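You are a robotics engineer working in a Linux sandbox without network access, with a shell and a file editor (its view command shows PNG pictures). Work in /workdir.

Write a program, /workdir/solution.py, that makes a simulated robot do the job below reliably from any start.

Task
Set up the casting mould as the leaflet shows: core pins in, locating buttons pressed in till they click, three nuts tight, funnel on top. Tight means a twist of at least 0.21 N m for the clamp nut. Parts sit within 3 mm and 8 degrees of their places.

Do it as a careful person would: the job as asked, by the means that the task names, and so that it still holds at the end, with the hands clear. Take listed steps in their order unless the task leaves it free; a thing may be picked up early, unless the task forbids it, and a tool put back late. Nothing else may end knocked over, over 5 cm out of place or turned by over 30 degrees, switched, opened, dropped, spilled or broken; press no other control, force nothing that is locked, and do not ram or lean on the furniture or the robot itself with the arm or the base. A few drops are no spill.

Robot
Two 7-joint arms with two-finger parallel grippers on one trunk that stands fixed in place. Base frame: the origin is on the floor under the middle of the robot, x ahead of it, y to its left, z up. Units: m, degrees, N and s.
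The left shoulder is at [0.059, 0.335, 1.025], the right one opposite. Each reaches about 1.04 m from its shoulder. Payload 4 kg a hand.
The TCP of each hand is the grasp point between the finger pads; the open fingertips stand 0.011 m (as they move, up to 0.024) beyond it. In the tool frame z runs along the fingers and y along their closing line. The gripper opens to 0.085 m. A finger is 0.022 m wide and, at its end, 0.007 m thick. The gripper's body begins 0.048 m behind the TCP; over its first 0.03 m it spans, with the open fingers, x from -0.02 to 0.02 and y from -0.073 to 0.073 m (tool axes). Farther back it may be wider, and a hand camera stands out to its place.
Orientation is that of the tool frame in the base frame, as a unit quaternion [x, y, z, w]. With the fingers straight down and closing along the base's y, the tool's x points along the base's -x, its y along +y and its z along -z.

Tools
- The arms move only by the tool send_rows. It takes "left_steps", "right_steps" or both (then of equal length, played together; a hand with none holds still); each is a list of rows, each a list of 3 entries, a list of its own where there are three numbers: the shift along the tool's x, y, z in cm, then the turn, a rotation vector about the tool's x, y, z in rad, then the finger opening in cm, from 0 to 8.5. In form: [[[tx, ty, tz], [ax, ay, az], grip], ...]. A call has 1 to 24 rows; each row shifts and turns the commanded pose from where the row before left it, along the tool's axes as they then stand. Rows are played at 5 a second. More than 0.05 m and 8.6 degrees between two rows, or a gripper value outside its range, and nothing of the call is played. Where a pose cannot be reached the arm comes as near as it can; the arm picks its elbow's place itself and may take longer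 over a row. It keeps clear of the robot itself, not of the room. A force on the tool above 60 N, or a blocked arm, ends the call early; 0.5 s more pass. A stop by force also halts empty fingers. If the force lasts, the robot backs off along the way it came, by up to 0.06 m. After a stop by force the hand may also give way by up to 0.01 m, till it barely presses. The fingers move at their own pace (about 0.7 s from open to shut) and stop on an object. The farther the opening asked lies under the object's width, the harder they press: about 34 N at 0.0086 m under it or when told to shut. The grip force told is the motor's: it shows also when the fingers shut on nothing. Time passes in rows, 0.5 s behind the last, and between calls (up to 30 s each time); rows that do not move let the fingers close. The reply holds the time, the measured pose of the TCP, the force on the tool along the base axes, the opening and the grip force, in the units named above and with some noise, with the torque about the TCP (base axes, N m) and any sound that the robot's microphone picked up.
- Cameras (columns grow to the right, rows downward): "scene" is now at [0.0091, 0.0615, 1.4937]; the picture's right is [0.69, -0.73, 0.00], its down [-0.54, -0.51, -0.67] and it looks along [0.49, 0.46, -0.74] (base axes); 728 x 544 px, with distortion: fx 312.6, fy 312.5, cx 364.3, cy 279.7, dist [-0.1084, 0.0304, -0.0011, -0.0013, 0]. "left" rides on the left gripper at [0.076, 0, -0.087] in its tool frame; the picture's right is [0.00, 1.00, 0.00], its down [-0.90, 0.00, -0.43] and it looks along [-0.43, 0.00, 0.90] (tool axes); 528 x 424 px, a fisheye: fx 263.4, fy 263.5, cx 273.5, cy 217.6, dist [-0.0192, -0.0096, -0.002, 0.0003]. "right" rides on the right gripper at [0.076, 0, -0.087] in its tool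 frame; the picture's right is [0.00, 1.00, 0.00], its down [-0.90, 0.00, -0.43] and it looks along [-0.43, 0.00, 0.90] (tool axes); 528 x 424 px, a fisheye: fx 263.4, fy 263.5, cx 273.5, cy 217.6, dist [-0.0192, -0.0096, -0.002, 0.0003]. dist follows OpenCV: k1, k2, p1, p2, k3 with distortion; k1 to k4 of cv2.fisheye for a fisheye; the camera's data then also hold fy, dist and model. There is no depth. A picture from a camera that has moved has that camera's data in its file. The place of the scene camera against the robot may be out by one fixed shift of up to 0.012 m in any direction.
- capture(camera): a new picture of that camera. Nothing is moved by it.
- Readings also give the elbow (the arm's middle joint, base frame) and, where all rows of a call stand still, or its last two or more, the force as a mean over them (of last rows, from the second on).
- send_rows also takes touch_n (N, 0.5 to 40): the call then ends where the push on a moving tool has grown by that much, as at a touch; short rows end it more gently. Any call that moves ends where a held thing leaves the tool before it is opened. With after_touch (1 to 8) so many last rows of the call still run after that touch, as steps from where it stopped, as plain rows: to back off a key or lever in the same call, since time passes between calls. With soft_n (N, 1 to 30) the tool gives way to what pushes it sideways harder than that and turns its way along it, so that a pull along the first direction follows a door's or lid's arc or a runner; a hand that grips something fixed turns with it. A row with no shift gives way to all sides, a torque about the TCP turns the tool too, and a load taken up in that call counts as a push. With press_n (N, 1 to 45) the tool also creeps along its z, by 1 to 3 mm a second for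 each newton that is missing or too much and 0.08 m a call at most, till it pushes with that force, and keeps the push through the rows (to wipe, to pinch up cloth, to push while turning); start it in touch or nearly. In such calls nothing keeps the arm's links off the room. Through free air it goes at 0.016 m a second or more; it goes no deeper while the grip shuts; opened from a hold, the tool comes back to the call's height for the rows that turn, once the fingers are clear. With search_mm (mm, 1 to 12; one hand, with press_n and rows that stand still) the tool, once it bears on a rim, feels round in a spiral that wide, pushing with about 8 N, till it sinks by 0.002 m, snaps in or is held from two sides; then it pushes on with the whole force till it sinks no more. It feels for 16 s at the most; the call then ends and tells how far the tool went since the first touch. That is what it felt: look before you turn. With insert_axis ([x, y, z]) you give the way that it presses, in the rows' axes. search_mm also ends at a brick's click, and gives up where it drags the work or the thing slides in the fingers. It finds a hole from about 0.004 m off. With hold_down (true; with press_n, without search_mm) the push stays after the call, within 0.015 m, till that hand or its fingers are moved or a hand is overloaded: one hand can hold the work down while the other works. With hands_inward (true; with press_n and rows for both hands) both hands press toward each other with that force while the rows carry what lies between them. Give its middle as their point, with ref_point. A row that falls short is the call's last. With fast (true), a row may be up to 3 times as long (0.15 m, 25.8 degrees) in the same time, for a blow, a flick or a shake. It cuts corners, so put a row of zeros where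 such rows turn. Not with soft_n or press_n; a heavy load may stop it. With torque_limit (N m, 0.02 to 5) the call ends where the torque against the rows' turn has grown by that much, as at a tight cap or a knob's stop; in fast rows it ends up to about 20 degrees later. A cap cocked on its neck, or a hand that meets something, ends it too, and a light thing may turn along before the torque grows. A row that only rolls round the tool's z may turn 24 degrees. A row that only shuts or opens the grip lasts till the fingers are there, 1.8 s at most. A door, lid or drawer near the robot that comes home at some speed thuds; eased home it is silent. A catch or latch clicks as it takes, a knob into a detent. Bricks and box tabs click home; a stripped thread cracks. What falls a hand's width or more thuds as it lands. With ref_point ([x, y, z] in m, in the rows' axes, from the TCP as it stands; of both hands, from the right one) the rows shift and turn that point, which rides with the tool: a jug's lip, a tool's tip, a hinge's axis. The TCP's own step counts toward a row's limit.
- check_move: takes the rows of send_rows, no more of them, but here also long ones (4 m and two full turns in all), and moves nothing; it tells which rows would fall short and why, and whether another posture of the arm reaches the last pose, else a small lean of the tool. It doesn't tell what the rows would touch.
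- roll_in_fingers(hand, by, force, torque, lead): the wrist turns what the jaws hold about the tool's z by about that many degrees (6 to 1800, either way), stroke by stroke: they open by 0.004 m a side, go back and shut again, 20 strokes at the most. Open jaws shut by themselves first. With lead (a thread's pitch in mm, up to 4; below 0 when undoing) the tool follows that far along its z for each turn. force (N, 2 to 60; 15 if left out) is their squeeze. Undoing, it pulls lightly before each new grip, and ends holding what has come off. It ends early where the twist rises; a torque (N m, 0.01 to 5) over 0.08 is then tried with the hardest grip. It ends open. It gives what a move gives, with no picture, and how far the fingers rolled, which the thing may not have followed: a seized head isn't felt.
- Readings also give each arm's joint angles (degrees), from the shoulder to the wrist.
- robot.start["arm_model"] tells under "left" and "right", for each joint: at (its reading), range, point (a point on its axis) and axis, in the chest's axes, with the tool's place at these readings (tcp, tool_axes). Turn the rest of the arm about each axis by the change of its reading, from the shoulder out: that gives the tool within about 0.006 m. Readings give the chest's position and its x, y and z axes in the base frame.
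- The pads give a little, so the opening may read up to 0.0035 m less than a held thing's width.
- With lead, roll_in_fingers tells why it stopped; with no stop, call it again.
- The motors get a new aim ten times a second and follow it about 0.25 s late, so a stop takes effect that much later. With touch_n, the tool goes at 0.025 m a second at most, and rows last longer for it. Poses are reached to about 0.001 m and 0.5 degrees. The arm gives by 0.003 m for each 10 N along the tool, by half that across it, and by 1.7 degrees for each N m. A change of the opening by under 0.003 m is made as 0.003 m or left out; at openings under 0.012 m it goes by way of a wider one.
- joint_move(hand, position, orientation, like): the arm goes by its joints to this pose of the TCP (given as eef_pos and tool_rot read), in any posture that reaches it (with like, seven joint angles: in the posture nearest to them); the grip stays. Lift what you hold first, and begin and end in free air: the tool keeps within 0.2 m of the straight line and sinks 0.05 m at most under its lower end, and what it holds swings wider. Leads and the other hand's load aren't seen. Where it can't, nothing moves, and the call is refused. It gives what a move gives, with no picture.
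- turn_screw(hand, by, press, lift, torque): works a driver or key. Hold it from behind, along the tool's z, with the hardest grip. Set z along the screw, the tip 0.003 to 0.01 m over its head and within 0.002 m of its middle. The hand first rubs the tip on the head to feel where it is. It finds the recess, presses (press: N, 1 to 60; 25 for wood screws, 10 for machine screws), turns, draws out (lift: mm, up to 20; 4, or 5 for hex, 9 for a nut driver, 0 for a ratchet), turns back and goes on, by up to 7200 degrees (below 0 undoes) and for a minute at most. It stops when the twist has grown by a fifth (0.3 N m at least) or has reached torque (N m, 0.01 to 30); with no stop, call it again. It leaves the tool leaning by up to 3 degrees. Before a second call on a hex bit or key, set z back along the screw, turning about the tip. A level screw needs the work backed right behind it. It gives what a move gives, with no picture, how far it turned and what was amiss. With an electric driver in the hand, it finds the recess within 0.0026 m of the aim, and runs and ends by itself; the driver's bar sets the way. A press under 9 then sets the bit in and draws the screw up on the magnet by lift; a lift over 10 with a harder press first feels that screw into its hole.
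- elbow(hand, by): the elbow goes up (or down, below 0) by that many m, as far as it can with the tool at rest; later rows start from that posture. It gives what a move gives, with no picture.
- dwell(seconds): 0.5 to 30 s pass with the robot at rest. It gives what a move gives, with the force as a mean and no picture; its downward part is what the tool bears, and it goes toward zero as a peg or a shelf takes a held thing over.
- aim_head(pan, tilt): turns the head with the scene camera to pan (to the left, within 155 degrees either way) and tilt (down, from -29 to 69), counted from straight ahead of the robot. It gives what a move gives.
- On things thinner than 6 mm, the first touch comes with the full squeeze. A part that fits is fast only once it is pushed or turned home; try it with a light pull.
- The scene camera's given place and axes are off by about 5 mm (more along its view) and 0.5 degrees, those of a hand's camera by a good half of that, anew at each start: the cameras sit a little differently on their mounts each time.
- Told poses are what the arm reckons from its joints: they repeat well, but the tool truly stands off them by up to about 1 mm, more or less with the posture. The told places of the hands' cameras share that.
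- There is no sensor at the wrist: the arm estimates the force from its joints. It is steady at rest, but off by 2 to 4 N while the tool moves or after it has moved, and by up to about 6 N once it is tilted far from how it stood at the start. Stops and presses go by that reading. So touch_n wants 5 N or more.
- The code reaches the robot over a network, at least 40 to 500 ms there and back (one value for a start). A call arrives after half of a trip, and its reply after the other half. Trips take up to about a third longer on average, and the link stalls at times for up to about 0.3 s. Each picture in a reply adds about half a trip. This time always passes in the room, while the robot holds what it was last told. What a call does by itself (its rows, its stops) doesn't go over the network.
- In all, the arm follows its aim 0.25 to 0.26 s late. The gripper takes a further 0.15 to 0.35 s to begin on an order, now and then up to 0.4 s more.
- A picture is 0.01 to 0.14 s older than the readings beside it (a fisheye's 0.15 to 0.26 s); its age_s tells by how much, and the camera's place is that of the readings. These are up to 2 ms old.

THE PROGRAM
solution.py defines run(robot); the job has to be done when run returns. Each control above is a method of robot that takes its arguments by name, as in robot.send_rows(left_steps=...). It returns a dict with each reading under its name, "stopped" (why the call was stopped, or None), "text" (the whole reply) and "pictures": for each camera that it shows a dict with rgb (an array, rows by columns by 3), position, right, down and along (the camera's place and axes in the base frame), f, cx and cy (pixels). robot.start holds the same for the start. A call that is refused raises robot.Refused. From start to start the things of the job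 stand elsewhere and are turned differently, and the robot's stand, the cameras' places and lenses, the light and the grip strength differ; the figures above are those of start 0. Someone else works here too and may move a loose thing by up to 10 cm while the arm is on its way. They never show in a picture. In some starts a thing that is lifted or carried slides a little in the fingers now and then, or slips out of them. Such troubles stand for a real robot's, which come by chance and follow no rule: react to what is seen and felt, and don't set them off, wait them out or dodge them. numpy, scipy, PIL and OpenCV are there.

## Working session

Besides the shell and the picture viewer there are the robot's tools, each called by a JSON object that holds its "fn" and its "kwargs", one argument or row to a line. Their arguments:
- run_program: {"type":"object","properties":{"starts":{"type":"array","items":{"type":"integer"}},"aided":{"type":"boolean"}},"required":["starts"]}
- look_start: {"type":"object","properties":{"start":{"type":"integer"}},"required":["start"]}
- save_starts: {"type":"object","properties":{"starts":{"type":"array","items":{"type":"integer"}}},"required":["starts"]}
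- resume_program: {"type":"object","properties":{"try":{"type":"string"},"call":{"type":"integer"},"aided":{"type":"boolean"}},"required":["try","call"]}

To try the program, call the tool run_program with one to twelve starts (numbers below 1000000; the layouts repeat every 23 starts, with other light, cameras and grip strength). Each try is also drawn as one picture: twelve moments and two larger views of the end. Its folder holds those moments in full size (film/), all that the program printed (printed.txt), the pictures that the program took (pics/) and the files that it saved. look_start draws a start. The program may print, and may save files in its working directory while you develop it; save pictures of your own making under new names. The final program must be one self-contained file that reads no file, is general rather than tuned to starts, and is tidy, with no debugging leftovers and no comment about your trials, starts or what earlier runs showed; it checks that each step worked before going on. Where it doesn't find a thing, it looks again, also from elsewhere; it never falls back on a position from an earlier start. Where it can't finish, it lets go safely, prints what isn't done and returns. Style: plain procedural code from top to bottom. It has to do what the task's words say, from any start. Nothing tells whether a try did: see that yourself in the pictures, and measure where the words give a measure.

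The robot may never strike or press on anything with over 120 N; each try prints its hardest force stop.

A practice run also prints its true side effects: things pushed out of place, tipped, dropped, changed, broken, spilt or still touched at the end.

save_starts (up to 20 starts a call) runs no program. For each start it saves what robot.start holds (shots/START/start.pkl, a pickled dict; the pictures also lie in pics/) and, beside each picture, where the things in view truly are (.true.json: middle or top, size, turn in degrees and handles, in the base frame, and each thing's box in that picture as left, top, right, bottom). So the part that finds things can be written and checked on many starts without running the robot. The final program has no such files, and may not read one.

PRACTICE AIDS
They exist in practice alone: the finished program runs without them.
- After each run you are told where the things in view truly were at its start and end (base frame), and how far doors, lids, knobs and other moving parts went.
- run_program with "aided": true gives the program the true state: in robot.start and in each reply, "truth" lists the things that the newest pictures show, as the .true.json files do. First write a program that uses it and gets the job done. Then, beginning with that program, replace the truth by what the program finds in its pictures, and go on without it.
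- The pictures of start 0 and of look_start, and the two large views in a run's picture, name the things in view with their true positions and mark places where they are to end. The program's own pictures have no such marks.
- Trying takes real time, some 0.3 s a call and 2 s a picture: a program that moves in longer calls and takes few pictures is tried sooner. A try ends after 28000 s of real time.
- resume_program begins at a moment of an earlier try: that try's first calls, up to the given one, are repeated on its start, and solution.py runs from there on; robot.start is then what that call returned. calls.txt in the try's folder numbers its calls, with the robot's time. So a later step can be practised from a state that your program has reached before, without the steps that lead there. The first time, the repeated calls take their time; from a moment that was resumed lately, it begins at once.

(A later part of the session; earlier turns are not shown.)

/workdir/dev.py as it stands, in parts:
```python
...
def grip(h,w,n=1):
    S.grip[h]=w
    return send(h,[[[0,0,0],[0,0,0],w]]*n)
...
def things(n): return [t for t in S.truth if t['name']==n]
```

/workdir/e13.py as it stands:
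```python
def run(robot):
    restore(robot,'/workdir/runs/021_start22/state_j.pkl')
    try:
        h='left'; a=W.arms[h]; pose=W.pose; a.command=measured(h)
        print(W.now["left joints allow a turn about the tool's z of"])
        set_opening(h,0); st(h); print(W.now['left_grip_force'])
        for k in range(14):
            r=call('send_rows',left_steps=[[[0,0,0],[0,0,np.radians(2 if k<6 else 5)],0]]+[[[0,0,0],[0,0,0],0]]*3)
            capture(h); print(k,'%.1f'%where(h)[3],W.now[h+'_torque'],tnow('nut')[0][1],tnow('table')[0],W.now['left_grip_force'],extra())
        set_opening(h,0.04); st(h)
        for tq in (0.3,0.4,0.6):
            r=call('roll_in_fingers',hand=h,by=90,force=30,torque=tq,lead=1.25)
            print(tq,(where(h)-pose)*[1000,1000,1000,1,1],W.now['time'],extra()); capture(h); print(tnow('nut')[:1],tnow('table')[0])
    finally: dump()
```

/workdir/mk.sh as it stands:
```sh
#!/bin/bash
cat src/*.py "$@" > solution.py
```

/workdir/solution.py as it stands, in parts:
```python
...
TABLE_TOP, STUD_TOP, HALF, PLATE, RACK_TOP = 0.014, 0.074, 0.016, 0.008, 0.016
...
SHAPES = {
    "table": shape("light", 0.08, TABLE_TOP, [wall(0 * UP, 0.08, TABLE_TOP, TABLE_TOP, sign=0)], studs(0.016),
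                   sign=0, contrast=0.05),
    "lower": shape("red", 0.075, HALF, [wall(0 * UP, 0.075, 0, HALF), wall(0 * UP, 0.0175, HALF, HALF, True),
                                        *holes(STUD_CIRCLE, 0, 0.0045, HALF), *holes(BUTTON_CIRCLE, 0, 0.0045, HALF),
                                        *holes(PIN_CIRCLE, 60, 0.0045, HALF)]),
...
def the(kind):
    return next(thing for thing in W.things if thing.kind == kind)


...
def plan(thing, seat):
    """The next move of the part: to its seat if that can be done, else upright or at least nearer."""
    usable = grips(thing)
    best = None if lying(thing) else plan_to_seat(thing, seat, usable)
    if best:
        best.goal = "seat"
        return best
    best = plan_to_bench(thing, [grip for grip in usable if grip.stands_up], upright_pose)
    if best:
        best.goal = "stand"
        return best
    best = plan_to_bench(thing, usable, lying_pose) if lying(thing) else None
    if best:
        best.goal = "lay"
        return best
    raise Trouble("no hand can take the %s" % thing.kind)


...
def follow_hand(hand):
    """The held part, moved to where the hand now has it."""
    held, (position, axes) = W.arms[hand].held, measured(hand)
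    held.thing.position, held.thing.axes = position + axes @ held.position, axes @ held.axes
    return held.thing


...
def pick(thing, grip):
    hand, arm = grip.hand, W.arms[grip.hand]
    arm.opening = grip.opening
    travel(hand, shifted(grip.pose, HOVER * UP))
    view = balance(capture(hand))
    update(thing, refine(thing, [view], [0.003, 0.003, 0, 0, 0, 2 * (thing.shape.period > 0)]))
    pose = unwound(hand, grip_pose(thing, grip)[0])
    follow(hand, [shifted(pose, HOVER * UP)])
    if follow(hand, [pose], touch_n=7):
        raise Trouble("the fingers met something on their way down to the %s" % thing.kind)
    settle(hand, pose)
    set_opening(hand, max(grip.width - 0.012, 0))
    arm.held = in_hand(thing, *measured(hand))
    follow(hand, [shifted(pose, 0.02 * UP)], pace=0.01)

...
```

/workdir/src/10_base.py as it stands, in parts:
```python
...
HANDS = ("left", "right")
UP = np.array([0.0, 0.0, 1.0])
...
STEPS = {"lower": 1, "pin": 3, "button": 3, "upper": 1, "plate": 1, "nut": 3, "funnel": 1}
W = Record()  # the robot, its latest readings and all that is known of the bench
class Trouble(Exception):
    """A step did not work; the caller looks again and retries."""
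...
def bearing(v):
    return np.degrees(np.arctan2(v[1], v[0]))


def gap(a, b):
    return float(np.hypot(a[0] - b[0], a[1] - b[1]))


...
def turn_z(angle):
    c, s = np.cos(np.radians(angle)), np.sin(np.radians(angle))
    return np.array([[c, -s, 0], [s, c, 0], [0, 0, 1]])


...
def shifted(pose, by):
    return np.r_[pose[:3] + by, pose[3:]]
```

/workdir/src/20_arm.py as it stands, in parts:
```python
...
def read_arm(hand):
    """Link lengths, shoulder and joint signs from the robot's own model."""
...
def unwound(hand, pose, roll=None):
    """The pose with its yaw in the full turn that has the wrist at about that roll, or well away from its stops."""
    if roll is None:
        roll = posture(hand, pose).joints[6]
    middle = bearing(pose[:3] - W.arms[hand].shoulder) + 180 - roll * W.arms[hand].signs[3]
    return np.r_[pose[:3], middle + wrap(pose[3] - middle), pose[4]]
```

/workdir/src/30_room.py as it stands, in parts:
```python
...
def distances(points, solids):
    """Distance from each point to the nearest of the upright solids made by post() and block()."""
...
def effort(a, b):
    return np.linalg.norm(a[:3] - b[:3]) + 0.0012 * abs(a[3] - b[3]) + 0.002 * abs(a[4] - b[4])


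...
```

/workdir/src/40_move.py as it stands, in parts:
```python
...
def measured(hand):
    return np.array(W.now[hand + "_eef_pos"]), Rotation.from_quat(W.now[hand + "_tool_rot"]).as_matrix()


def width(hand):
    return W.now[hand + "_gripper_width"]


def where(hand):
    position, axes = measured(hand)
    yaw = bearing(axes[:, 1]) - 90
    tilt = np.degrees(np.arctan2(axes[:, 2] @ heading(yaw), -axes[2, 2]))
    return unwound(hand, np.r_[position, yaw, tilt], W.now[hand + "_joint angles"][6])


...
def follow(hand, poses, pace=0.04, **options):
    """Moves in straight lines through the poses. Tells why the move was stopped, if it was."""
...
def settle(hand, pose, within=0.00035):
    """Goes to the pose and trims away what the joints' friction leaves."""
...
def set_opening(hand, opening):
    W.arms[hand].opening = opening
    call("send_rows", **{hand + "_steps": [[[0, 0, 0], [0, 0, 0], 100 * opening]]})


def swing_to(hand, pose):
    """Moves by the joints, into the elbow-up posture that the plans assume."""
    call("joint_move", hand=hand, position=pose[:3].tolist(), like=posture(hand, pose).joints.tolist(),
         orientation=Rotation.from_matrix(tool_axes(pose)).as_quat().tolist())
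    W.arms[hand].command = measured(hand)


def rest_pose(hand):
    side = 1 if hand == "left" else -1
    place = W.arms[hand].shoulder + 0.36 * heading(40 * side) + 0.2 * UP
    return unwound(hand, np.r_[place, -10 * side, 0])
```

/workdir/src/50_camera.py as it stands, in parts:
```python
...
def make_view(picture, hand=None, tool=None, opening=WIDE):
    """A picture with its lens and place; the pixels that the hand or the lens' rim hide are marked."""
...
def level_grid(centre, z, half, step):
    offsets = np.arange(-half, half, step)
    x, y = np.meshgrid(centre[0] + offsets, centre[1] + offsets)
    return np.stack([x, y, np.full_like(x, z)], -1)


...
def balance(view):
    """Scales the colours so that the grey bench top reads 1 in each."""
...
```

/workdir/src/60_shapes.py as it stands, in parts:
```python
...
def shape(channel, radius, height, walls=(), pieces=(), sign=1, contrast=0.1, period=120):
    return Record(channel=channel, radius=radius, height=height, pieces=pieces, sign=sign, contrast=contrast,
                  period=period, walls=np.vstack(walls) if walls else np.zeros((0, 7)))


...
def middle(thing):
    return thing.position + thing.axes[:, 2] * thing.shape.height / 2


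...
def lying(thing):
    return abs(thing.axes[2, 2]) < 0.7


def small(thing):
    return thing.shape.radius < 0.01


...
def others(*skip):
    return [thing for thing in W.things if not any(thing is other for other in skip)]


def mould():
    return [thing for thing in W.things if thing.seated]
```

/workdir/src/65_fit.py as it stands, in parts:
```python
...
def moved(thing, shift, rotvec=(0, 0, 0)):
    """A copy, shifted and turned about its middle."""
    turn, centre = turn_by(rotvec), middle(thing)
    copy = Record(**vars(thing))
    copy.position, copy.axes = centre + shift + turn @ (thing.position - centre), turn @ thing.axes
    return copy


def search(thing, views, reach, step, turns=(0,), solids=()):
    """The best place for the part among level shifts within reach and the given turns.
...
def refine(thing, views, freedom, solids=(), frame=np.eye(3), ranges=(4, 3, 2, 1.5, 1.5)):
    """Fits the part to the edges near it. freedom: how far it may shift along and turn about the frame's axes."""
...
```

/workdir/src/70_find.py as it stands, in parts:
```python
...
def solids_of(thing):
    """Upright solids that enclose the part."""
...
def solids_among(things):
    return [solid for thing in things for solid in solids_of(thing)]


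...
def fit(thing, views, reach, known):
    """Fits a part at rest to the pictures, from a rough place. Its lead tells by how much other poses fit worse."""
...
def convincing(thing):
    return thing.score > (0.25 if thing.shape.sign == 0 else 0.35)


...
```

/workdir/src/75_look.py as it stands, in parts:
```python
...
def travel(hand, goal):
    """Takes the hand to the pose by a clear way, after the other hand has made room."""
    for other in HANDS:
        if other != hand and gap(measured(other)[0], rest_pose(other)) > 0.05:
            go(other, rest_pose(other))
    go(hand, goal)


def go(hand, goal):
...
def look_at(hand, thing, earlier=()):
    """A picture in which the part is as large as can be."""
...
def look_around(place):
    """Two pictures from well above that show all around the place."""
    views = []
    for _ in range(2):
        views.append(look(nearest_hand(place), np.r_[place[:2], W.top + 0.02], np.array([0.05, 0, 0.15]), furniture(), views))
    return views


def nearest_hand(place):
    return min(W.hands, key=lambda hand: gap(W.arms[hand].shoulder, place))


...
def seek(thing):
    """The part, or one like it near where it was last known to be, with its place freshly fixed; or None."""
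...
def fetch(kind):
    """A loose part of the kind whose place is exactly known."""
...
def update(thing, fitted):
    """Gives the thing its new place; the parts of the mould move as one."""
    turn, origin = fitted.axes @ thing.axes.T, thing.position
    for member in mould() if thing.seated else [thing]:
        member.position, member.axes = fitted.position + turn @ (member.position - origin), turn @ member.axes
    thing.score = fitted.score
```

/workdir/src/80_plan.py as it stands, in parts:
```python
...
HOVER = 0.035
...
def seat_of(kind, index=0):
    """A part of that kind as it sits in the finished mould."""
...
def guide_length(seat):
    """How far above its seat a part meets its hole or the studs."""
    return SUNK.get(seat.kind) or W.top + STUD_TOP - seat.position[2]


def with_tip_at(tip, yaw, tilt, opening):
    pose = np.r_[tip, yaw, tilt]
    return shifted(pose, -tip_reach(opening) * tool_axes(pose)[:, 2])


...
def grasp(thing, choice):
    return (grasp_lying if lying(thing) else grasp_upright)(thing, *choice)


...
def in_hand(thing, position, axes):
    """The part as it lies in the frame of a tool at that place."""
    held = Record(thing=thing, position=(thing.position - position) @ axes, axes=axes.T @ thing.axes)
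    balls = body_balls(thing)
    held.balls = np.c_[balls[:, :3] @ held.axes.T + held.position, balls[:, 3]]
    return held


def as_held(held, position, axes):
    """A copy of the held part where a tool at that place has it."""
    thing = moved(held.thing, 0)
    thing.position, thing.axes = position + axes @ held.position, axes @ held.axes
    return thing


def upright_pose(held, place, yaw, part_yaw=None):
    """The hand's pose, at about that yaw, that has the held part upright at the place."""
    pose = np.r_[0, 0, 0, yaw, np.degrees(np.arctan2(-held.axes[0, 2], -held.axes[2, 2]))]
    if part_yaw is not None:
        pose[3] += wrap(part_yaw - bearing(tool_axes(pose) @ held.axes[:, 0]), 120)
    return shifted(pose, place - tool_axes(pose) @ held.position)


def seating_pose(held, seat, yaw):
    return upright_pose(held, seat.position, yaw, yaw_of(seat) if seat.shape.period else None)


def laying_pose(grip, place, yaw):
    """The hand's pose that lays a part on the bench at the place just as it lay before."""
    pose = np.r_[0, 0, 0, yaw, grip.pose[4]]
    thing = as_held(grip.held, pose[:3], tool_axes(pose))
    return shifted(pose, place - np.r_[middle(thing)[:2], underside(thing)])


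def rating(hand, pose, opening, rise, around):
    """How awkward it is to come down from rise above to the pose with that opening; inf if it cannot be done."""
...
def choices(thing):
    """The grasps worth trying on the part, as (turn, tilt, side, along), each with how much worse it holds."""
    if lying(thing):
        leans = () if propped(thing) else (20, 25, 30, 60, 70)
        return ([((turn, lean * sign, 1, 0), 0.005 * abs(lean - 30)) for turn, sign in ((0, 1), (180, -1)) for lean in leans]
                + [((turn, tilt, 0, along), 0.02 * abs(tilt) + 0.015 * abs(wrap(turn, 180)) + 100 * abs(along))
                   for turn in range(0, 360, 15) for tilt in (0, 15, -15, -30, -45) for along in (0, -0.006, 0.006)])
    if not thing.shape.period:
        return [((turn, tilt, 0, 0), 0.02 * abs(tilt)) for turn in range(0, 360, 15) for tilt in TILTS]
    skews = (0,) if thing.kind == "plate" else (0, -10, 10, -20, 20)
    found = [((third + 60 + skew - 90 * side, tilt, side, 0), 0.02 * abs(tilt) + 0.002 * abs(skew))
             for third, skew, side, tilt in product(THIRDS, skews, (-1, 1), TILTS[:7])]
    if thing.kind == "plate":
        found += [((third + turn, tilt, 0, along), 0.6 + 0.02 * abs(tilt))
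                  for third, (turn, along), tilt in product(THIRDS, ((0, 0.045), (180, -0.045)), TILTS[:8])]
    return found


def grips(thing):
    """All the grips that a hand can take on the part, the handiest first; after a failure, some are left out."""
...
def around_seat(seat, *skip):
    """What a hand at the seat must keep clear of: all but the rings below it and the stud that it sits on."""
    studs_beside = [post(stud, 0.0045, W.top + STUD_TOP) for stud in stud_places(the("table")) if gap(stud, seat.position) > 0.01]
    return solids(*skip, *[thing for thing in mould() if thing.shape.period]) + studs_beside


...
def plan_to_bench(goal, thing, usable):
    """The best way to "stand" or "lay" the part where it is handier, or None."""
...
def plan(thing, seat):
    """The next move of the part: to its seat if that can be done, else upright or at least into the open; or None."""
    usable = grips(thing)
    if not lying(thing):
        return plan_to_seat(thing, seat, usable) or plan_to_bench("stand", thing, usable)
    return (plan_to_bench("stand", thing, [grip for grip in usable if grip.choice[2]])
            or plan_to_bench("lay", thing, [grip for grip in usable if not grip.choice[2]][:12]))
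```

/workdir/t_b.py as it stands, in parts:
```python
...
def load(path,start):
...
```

```bash
cd /workdir && sed -i 's/product(THIRDS, skews, (-1, 1), TILTS\[:7\])/product(THIRDS, skews, (-1, 1), TILTS)/; s/(180, -0.045)), TILTS\[:8\])/(180, -0.045)), TILTS)/; s/^TILTS = .*/TILTS = (0, 10, -10, 20, -20, 30, -30, 40, -40, -50, -60)/' src/80_plan.py && cat > src/85_handle.py <<'E'


# ---------------------------------------------------------------- picking and placing

def holding(hand):
    return W.arms[hand].held is not None and width(hand) > 0.005


def carried(hand):
    """The held part, moved to where the hand now has it."""
    held = W.arms[hand].held
    update(held.thing, as_held(held, *measured(hand)))
    if not holding(hand):
        raise Trouble("the %s slipped out of the fingers" % held.thing.kind)
    return held.thing


def look_in_hand(hand, freedom):
    """Sees how the part really lies in the fingers. freedom: as for refine, ahead, sideways and up."""
    view, thing = balance(capture(hand)), carried(hand)
    update(thing, refine(thing, [view], freedom, frame=turn_z(where(hand)[3])))
    W.arms[hand].held = in_hand(thing, *measured(hand))
    return view


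def rise(hand, by=HOVER):
    follow(hand, [shifted(where(hand), by * UP)], pace=0.012)


def pick(thing, grip):
    """Takes the part and lifts it a little."""
    hand, arm, hiding = grip.hand, W.arms[grip.hand], solids_among(others(thing))
    arm.opening = grip.opening
    travel(hand, shifted(grip.pose, HOVER * UP))
    view = balance(capture(hand))
    found = search(thing, [view], 0.002, 0.0005, solids=hiding)
    found = refine(found, [view], [0.002, 0.002, 0, 0, 0, 2 * (thing.shape.period > 0)], hiding)
    note("hover", found, thing)
    if not convincing(found):
        raise Trouble("the %s is no longer where it was" % thing.kind)
    update(thing, found)
    pose = unwound(hand, grasp(thing, grip.choice)[0])
    if follow(hand, [shifted(pose, 0.02 * UP), pose], pace=0.005, touch_n=8):
        raise Trouble("the fingers met something on their way down to the %s" % thing.kind)
    settle(hand, pose)
    set_opening(hand, 0)
    if not grip.width - (0.012 if lying(thing) else 0.005) < width(hand) < grip.width + 0.004 or width(hand) < 0.005:
        set_opening(hand, grip.opening)
        raise Trouble("the fingers did not get the %s" % thing.kind)
    arm.held, arm.grip, W.things = in_hand(thing, *measured(hand)), grip, others(thing)
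    grip.pose = pose
    look_in_hand(hand, [0.001, 0.0005, 0, 0, 0, 2 * (thing.shape.period > 0)])
    rise(hand, 0.02)


def let_go(hand):
    arm, thing = W.arms[hand], carried(hand)
    set_opening(hand, arm.grip.opening)
    arm.held = None
    W.things.append(thing)
    rise(hand)


def set_down(hand, pose):
    """Lowers the held part onto what is under it at that pose of the hand, and lets go."""
    pose = unwound(hand, pose)
    travel(hand, shifted(pose, 0.02 * UP))
    follow(hand, [shifted(pose, 0.003 * UP), shifted(pose, -0.0005 * UP)], pace=0.003, touch_n=8)
    let_go(hand)


def move_on_bench(thing, move):
    pick(thing, move.grip)
    hand = move.grip.hand
    if move.goal == "stand":
        set_down(hand, upright_pose(W.arms[hand].held, move.place, move.yaw))
    else:
        set_down(hand, laying_pose(move.grip, move.place, move.yaw))


def make_room(thing):
    """Moves aside the loose part that is nearest to one that no hand can get at."""
    near = [(distances(middle(thing)[None] * [1, 1, 0], solids_of(other))[0], k) for k, other in enumerate(W.things)
            if other is not thing and other.kind in STEPS and not other.seated]
    for distance, k in sorted(near)[:1]:
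        other = seek(W.things[k]) if distance < 0.04 else None
        move = other and plan_to_bench("lay" if lying(other) else "stand", other, grips(other))
        if move:
            return move_on_bench(other, move)
    raise Trouble("no hand can take the %s" % thing.kind)


def host_of(seat):
    """The part of the mould whose holes or studs the seat belongs to."""
    return the({"pin": "lower", "button": "lower", "funnel": "plate"}.get(seat.kind, "table"))


def refit_mould(host, views):
    """Corrects the mould's place by what the pictures show of one of its parts. Tells whether that was there."""
    hiding = solids_among(others(host, the("table")))
    found = refine(search(host, views, 0.002, 0.0005, solids=hiding), views, [0.002, 0.002, 0, 0, 0, 1], hiding)
    note("mould", found, host)
    if convincing(found):
        update(host, found)
    return convincing(found)


def find_mould(host):
    """Fixes the place of the mould by two close pictures; if it is not there, looks around for it first."""
    hand = nearest_hand(host.position)
    for _ in range(2):
        views = [look_at(hand, host)]
        views.append(look_at(hand, host, views))
        if refit_mould(host, views):
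            return
        top, views = [thing for thing in mould() if thing.shape.period][-1], look_around(host.position)
        shifts = level_grid([0.02, 0.02], 0, 0.1, 0.04).reshape(-1, 3)
        found = max((fit(moved(top, shift), views, 0.022, []) for shift in shifts), key=lambda trial: trial.score)
        if convincing(found):
            update(top, found)
    raise Trouble("the mould is not found")


def insert(hand, kind, index, yaw):
    """Lowers the held part into its seat, feeling for the way in where it lands on an edge."""
    arm, seat = W.arms[hand], seat_of(kind, index)
    guide, ring = guide_length(seat), seat.shape.period > 0
    travel(hand, shifted(seating_pose(arm.held, seat, yaw), (guide + 0.012) * UP))
    nudges = [(0, 0, 0), (1, 0, 0), (-1, 0, 0), (0, 1, 0), (0, -1, 0)] + [(0, 0, 1), (0, 0, -1)] * ring
    for ahead, aside, turn in nudges:
        view = look_in_hand(hand, [0.0005, 0.0003, 0.001, ring * 1, ring * 2, ring * 1])
        if not ring and not refit_mould(host_of(seat), [view]):
            raise Trouble("the mould is not where it was")
        seat = moved(seat_of(kind, index), turn_z(yaw) @ [0.0013 * ahead, 0.0013 * aside, 0], 0.018 * turn * UP)
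        pose = unwound(hand, seating_pose(arm.held, seat, yaw))
        settle(hand, shifted(pose, (guide + 0.004) * UP))
        note("over", carried(hand), seat)
        follow(hand, [shifted(pose, -0.008 * UP)], pace=0.003 if ring else 0.002, touch_n=12 if ring else 7)
        left = carried(hand).position[2] - seat.position[2]
        note("down", left)
        if left < 0.55 * guide and (left < 0.006 or not ring):
            return
        follow(hand, [shifted(pose, (guide + 0.012) * UP)], pace=0.01)
    raise Trouble("the %s does not go in" % kind)


def put_in(thing, index, move):
    hand, seat = move.grip.hand, seat_of(thing.kind, index)
    if thing.shape.period:
        travel(hand, shifted(seating_pose(move.grip.held, seat, move.yaw), (guide_length(seat) + 0.025) * UP))
        if not refit_mould(host_of(seat), [balance(capture(hand))]):
            raise Trouble("the mould is not where it was")
    pick(thing, move.grip)
    W.seat_tried = True
    insert(hand, thing.kind, index, move.yaw)
    if thing.kind == "button" and "snap" not in W.sounds:
        follow(hand, [shifted(where(hand), -0.012 * UP)], pace=0.002, touch_n=12)
    let_go(hand)
    thing.astray = True


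def sits_in(seat):
    """Whether a picture shows the part in the seat; a nut may still stand higher on its thread."""
    hand, views = nearest_hand(seat.position), []
    for _ in range(2):
        views.append(look_at(hand, seat, views))
        lifts = np.arange(-0.002, 0.012, 0.001)
        hiding = solids_among([thing for thing in mould() if thing.shape.period and thing.kind != "table"]) * small(seat)
        found = max((search(moved(seat, lift * UP), views, 0.001, 0.0005, solids=hiding) for lift in lifts), key=lambda trial: trial.score)
        note("sits", found, seat)
        if convincing(found) and found.position[2] - seat.position[2] < (0.011 if seat.kind == "nut" else 0.0035):
            return True
    return False


def from_above_pose(seat, level, opening):
    """A hand and its pose with the fingers straight down and their tips at that level over the seat."""
    around = around_seat(seat, *[thing for thing in mould() if gap(thing.position, seat.position) < 0.005])
    poses = [(hand, unwound(hand, with_tip_at(seat.position + level * UP, yaw, 0, opening)))
             for hand in W.hands for yaw in range(0, 360, 15)]
    return min(poses, key=lambda item: rating(*item, opening, HOVER, around) + 0.3 * effort(where(item[0]), item[1]))


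def press_home(button):
    """Presses the button with the shut fingertips till it clicks."""
    hand, pose = from_above_pose(button, button.shape.height, 0)
    W.arms[hand].opening = 0
    for force in (15, 25, 35):
        travel(hand, shifted(pose, 0.012 * UP))
        follow(hand, [shifted(pose, -0.03 * UP)], pace=0.002, touch_n=force)
        follow(hand, [shifted(pose, 0.02 * UP)], pace=0.01)
        if "snap" in W.sounds:
            return
    raise Trouble("the button does not click")


def tighten(nut):
    """Runs the nut down its thread till the wrist feels the twist; a lesser one is asked if the fingers slip."""
    opening = 0.044
    hand, pose = from_above_pose(nut, 0.005, opening)
    W.arms[hand].opening = opening
    travel(hand, shifted(pose, HOVER * UP))
    for torque in (0.3, 0.3, 0.3, 0.3, 0.3, 0.27, 0.25):
        settle(hand, pose)
        reply = call("roll_in_fingers", hand=hand, by=720, force=15, torque=torque, lead=1.25)
        note("roll", reply)
        W.arms[hand].command = measured(hand)
        if "twist at the wrist rose" in reply["text"]:
            return rise(hand)
    raise Trouble("the nut does not get tight")
E
cat > src/90_main.py <<'E'


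# ---------------------------------------------------------------- the job

def recover():
    """Frees the hands after a trouble: a part still held is put back, one that slipped is to be looked for."""
    for hand in W.hands:
        arm = W.arms[hand]
        arm.command = measured(hand)
        if holding(hand):
            with suppress(Trouble):
                set_down(hand, arm.grip.pose)
        if arm.held:
            thing, arm.held = as_held(arm.held, *measured(hand)), None
            thing.position[2], thing.astray = W.top, True
            W.things.append(thing)
            set_opening(hand, arm.grip.opening)
        if where(hand)[2] < W.top + STUD_TOP + HOVER:
            rise(hand)


def install(kind, index):
    """Brings one part into its seat and makes it fast there."""
    W.sounds, W.seat_tried, mould_known = "", False, True
    for _ in range(16):
        try:
            seat = seat_of(kind, index)
            if not mould_known:
                find_mould(host_of(seat))
                seat, mould_known = seat_of(kind, index), True
            if W.seat_tried and sits_in(seat):
                W.things = [thing for thing in W.things if not (thing.kind == kind and thing.astray)]
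                if kind == "button" and "snap" not in W.sounds:
                    press_home(seat)
                if kind == "nut":
                    tighten(seat)
                W.things.append(seat)
                return
            W.seat_tried = False
            thing = fetch(kind)
            move = plan(thing, seat)
            note("plan", thing, move)
            thing.failures += 1
            if move is None:
                make_room(thing)
            elif move.goal == "seat":
                put_in(thing, index, move)
            else:
                move_on_bench(thing, move)
            thing.failures -= 1
        except Trouble as trouble:
            print("%s %d: %s" % (kind, index + 1, trouble))
            mould_known = mould_known and "mould" not in str(trouble) and "go in" not in str(trouble)
            recover()
    raise Trouble("the %s could not be put in" % kind)


def run(robot):
    W.robot, W.now, W.sounds, W.chance = robot, dict(robot.start), "", np.random.default_rng(0)
    W.bench, W.things, W.hands, W.scanned = None, [], [], []
    W.arms = {hand: read_arm(hand) for hand in HANDS}
    steps = [(kind, index) for kind, count in STEPS.items() for index in range(count)]
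    try:
        for hand in HANDS:
            swing_to(hand, rest_pose(hand))
        survey()
        find_mould(the("table"))
        while steps:
            install(*steps[0])
            steps.pop(0)
        print("The mould is set up.")
    except Trouble as trouble:
        print("Not done: %s (%s)" % (", ".join("%s %d" % (kind, index + 1) for kind, index in steps), trouble))
    for hand in W.hands:
        with suppress(Trouble):
            go(hand, rest_pose(hand))
E
cat > devtail.py <<'E'

import pickle,time,os,traceback
PICS=[]; TAG=['']; CALLS=[0]
_call=call
def call(control,**a):
    CALLS[0]+=1
    r=_call(control,**a)
    if r.get('heard') or (r['stopped'] and 'touch' not in r['stopped'] and control!='roll_in_fingers'): print('   !',CALLS[0],control,r.get('heard'),r['stopped'])
    return r
def capture(hand):
    call("dwell", seconds=0.5); CALLS[0]+=1
    o=W.robot.capture(camera=hand); c=dict(o['pictures'][hand])
    a=W.arms[hand]
    fr=[f.name for f in traceback.extract_stack()[:-1]]
    c.update(hand=hand,tag='/'.join(fr[-4:]),truth=o.get('truth'),tool=measured(hand),width=width(hand),q=W.now[hand+'_joint angles'],pose=where(hand),time=W.now['time'],fix=a.camera_fix.copy(),top=getattr(W,'top',None),
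       held=a.held and (a.held.thing.kind,a.held.position,a.held.axes),things=[(t.kind,t.position.copy(),t.axes,t.seated) for t in W.things])
    c['rgb']=cv2.imencode('.png',c['rgb'])[1]
    PICS.append(c)
    return make_view(o["pictures"][hand], hand, measured(hand), width(hand))
def dump():
    pickle.dump(PICS,open('pics.pkl','wb'))
def save(name):
    call("dwell", seconds=0.5)
    d={k:v for k,v in vars(W).items() if k not in('robot','now','scanned')}; d['now']={k:v for k,v in W.now.items() if k!='pictures'}
    pickle.dump(d,open('state_%s.pkl'%name,'wb')); print('[saved %s at t=%.2f]'%(name,W.now['time']))
def restore(robot,path):
    vars(W).update(pickle.load(open(path,'rb'))); W.robot=robot; W.now.update(robot.start); W.scanned=[]
    for t in W.things+W.spares: t.shape=SHAPES[t.kind]
NAMES={'table':'mould table','lower':'lower mould half','upper':'upper mould half','plate':'clamp plate','funnel':'pouring funnel','nut':'clamp nut','pin':'core pin','button':'locating button','rack':'?'}
np.set_printoptions(suppress=True,linewidth=200,precision=1)
def tr(t):
    T=[x for x in (PICS[-1]['truth'] or []) if x['name']==NAMES[t.kind]]
    if not T: return ''
    x=min(T,key=lambda x:gap(x['centre'],middle(t))); m=middle(t) if t.kind!='table' else t.position+0.037*UP
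    return 'true-m %s yaw %s tilt %s'%((np.array(x['centre'])-m)*1000,x['yaw'],x['tilt'])
def extra():
    return [l for l in W.now['text'].split('\n') if not l.startswith(('left_','right_','time','chest','head','left joints','right joints','stopped in'))]
def note(what,a=None,b=None):
    n='  p%d %s'%(len(PICS)-1,what)
    if what in('hover','mould','sits','over','confirm','hand'):
        print(n,a.kind,'%.2f'%a.score,(middle(a)-middle(b))*1000,'turn',np.degrees(Rotation.from_matrix(a.axes@b.axes.T).as_rotvec()),tr(a))
    elif what=='down': print(n,'%.1f'%(a*1000),[np.array(W.now[h+'_contact_force']) for h in HANDS if W.arms[h].held])
    elif what=='plan': print(n,a.kind,'%.2f'%a.score,middle(a)*1000,'L%.0f'%bearing(-a.axes[:,2])*lying(a),b and (b.goal,b.grip.hand,[float(x) for x in b.grip.choice],b.yaw,'%.1f'%b.cost),tr(a),'t=%.0f'%W.now['time'])
    elif what=='roll': print(n,a['stopped'],a.get('fingers rolled'),extra())
_lih=look_in_hand
def look_in_hand(hand,*a):
    b=as_held(W.arms[hand].held,*measured(hand)); v=_lih(hand,*a); note('hand',W.arms[hand].held.thing,b); return v
_install=install
def install(kind,index):
    save('%s%d'%(kind,index)); return _install(kind,index)
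_survey=survey
def survey():
    _survey(); print('top %.4f'%W.top,W.bench.half*1000,' '.join('%s%.2f'%(t.kind[:2],t.score) for t in W.things),'t=%.0f'%W.now['time'])
_run=run
def run(robot):
    try: _run(robot)
    finally: dump()
E
./mk.sh devtail.py; python3 -c "import solution"
```

```text
(no output)
```

{"fn": "run_program", "kwargs": {
  "starts": [22],
  "aided": true
}}

```text
start 22: the program crashed; ended at 108 s after 48 calls; force stops 0; side effects: none; picture: runs/026_start22/film.png
truly, at the start (base frame, m): mould table middle [0.535, 0.39, 0.907], turned -90.0 degrees; lower mould half middle [0.435, 0.56, 0.878], turned -70.0 degrees; core pin middle [0.343, 0.421, 0.882], turned -126.0 degrees; core pin middle [0.516, 0.279, 0.882], turned 46.0 degrees; core pin middle [0.388, 0.25, 0.882], turned 68.0 degrees; upper mould half middle [0.613, 0.57, 0.878], turned -105.0 degrees; clamp plate middle [0.433, 0.73, 0.874], turned -87.0 degrees; pouring funnel middle [0.653, 0.341, 0.893], turned -84.0 degrees; locating button middle [0.346, 0.723, 0.877], turned -92.0 degrees; locating button middle [0.428, 0.288, 0.877], turned -37.0 degrees; locating button middle [0.619, 0.255, 0.877], turned 167.0 degrees; clamp nut middle [0.73, 0.304, 0.877], turned 48.0 degrees; clamp nut middle [0.818, 0.334, 0.877], turned -10.0 degrees; clamp nut middle [0.801, 0.248, 0.877], turned -68.0 degrees; fan setting middle [0.581, -0.1, 0.807], turned -90.0 degrees
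truly, at the end (base frame, m): mould table middle [0.535, 0.39, 0.907], turned -90.0 degrees; lower mould half middle [0.435, 0.56, 0.878], turned -70.0 degrees; core pin middle [0.343, 0.421, 0.882], turned -126.0 degrees; core pin middle [0.516, 0.279, 0.882], turned 46.0 degrees; core pin middle [0.388, 0.25, 0.882], turned 68.0 degrees; upper mould half middle [0.613, 0.57, 0.878], turned -105.0 degrees; clamp plate middle [0.433, 0.73, 0.874], turned -87.0 degrees; pouring funnel middle [0.653, 0.341, 0.893], turned -84.0 degrees; locating button middle [0.346, 0.723, 0.877], turned -92.0 degrees; locating button middle [0.428, 0.288, 0.877], turned -37.0 degrees; locating button middle [0.619, 0.255, 0.877], turned 167.0 degrees; clamp nut middle [0.73, 0.304, 0.877], turned 48.0 degrees; clamp nut middle [0.818, 0.334, 0.877], turned -10.0 degrees; clamp nut middle [0.801, 0.248, 0.877], turned -68.0 degrees; top drawer middle [0.543, 0.53, 0.738], slid to 0.0 (shut 0.0, open 0.445); leaflet middle [0.801, 0.6, 1.003], turned -90.0 degrees
truly, parts that move: top drawer slides from 0 (shut) to 445 (open) mm: 0 at the start, 0 to 0 on the way, 0 at the end
top 0.8714 [304.6 296.1] ra0.82 lo0.84 up0.93 pl0.92 ta0.68 fu0.88 nu0.80 nu0.76 nu0.73 pi0.87 pi0.87 pi0.82 bu0.61 bu0.41 bu0.40 t=66
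  p12 mould table 0.71 [-0.1 -0.4 -0. ] turn [-0.   0.   0.1] true-m [ 0.8  0.3 -1.4] yaw -90.0 tilt 0
[saved lower0 at t=103.80]
Traceback (most recent call last):
  File "solution.py", line 1874, in run
    try: _run(robot)
         ~~~~^^^^^^^
  File "solution.py", line 1811, in run
    install(*steps[0])
    ~~~~~~~^^^^^^^^^^^
  File "solution.py", line 1868, in install
    save('%s%d'%(kind,index)); return _install(kind,index)
                                      ~~~~~~~~^^^^^^^^^^^^
  File "solution.py", line 1784, in install
    note("plan", thing, move)
    ~~~~^^^^^^^^^^^^^^^^^^^^^
  File "solution.py", line 1861, in note
    elif what=='plan': print(n,a.kind,'%.2f'%a.score,middle(a)*1000,'L%.0f'%bearing(-a.axes[:,2])*lying(a),b and (b.goal,b.grip.hand,[float(x) for x in b.grip.choice],b.yaw,'%.1f'%b.cost),tr(a),'t=%.0f'%W.now['time'])
                                                                    ~~~~~~~~~~~~~~~~~~~~~~~~~~~~~^~~~~~~~~
TypeError: can't multiply sequence by non-int of type 'numpy.bool'
```

```bash
cd /workdir && sed -i 's/\*lying(a),b and/*int(lying(a)),b and/' devtail.py && ./mk.sh devtail.py
```

```text
(no output)
```

{"fn": "run_program", "kwargs": {
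  "starts": [22],
  "aided": true
}}

```text
start 22: the program ran to its end; ended at 579 s after 352 calls; force stops 0; side effects: none; picture: runs/027_start22/film.png
truly, at the start (base frame, m): mould table middle [0.535, 0.39, 0.907], turned -90.0 degrees; lower mould half middle [0.435, 0.56, 0.878], turned -70.0 degrees; core pin middle [0.343, 0.421, 0.882], turned -126.0 degrees; core pin middle [0.516, 0.279, 0.882], turned 46.0 degrees; core pin middle [0.388, 0.25, 0.882], turned 68.0 degrees; upper mould half middle [0.613, 0.57, 0.878], turned -105.0 degrees; clamp plate middle [0.433, 0.73, 0.874], turned -87.0 degrees; pouring funnel middle [0.653, 0.341, 0.893], turned -84.0 degrees; locating button middle [0.346, 0.723, 0.877], turned -92.0 degrees; locating button middle [0.428, 0.288, 0.877], turned -37.0 degrees; locating button middle [0.619, 0.255, 0.877], turned 167.0 degrees; clamp nut middle [0.73, 0.304, 0.877], turned 48.0 degrees; clamp nut middle [0.818, 0.334, 0.877], turned -10.0 degrees; clamp nut middle [0.801, 0.248, 0.877], turned -68.0 degrees; fan setting middle [0.581, -0.1, 0.807], turned -90.0 degrees
truly, at the end (base frame, m): mould table middle [0.535, 0.39, 0.907], turned -90.0 degrees; lower mould half middle [0.535, 0.391, 0.892], turned -90.0 degrees; core pin middle [0.343, 0.421, 0.882], turned -126.0 degrees; core pin middle [0.516, 0.279, 0.882], turned 46.0 degrees; core pin middle [0.553, 0.422, 0.903], turned 159.0 degrees; upper mould half middle [0.613, 0.57, 0.878], turned -105.0 degrees; clamp plate middle [0.433, 0.73, 0.874], turned -87.0 degrees; pouring funnel middle [0.653, 0.341, 0.893], turned -84.0 degrees; locating button middle [0.346, 0.723, 0.877], turned -92.0 degrees;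 locating button middle [0.428, 0.288, 0.877], turned -37.0 degrees; locating button middle [0.619, 0.255, 0.877], turned 167.0 degrees; clamp nut middle [0.73, 0.304, 0.877], turned 48.0 degrees; clamp nut middle [0.818, 0.334, 0.877], turned -10.0 degrees; clamp nut middle [0.801, 0.248, 0.877], turned -68.0 degrees
truly, parts that move: top drawer slides from 0 (shut) to 445 (open) mm: 0 at the start, 0 to 0 on the way, 0 at the end; second drawer slides from 0 (shut) to 445 (open) mm: 0 at the start, 0 to 0 on the way, 0 at the end
e-m [ 1.1  0.1 -0.9] yaw -89.0 tilt 3
  p66 over lower 0.85 [ 0.1  0.3 63.5] turn [-1.5  1.   0.1] true-m [2.9 0.9 7.1] yaw -89.0 tilt 3
   ! 303 send_rows None stopped in row 6 (left hand): the force on the tool changed by as much as was asked; the commanded pose now lies on the row's line, as far along as the tool got
  p66 down 57.6 [array([-0.9,  1.5, -2.2])]
  p67 hand lower 0.83 [ 0.1 -0.1  0.5] turn [-1.2 -2.6  0. ] true-m [ 1.2 -0.3 -2. ] yaw -89.0 tilt 3
  p67 over lower 0.83 [ 0.7  0.9 63.6] turn [-1.   1.   0.1] true-m [ 0.3 -1.7  6. ] yaw -89.0 tilt 3
   ! 312 send_rows None stopped in row 24 (left hand): the force on the tool changed by as much as was asked; the commanded pose now lies on the row's line, as far along as the tool got
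  p67 down 1.8 [array([-1.1,  0.5, -2.7])]
  p68 sits lower 0.76 [ 0.5  1.  -1. ] turn [0. 0. 0.] true-m [ 0.5  0.2 -0.4] yaw -90.0 tilt 0
[saved pin0 at t=519.90]
  p70 plan pin 0.69 [386.9 250.  883.4]  ('seat', 'left', [30.0, 0.0, 0.0, 0.0], 120, '0.0') true-m [ 1.1  0.  -1.4] yaw 68.0 tilt 0 t=530
  p71 hover pin 0.70 [ 1.2  0.3 -0. ] turn [ 0. -0.  0.] true-m [-0.2 -0.2 -1.4] yaw 68.0 tilt 0
  p72 hand pin 0.53 [-0.1  0.   0. ] turn [-0. -0.  0.] true-m [-0.1 -0.3 -1.4] yaw 68.0 tilt 0
  p73 hand pin 0.49 [-0.1 -0.1  0.1] turn [0. 0. 0.] true-m [ 0.6 -0.4 -1.6] yaw 158.0 tilt 1
  p73 mould lower 0.78 [0.3 1.5 0. ] turn [-0.   0.  -0.4] true-m [ 0.8 -0.3 -1.4] yaw -90.0 tilt 0
  p73 over pin 0.49 [ 0.7 -0.2 12.8] turn [-0.2  0.1 90.2] true-m [-2.  -1.1  6.8] yaw 158.0 tilt 1
   ! 346 send_rows None stopped in row 11 (left hand): the force on the tool changed by as much as was asked; the commanded pose now lies on the row's line, as far along as the tool got
  p73 down -0.4 [array([-0.8,  1.1,  1.3])]
pin 1: the left hand cannot get a look
pin 1: the left hand cannot get a look
pin 1: the left hand cannot get a look
pin 1: the left hand cannot get a look
pin 1: the left hand cannot get a look
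pin 1: the left hand cannot get a look
pin 1: the left hand cannot get a look
pin 1: the left hand cannot get a look
pin 1: the left hand cannot get a look
pin 1: the left hand cannot get a look
pin 1: the left hand cannot get a look
pin 1: the left hand cannot get a look
pin 1: the left hand cannot get a look
pin 1: the left hand cannot get a look
pin 1: the left hand cannot get a look
Not done: pin 1, pin 2, pin 3, button 1, button 2, button 3, upper 1, plate 1, nut 1, nut 2, nut 3, funnel 1 (the pin could not be put in)
```

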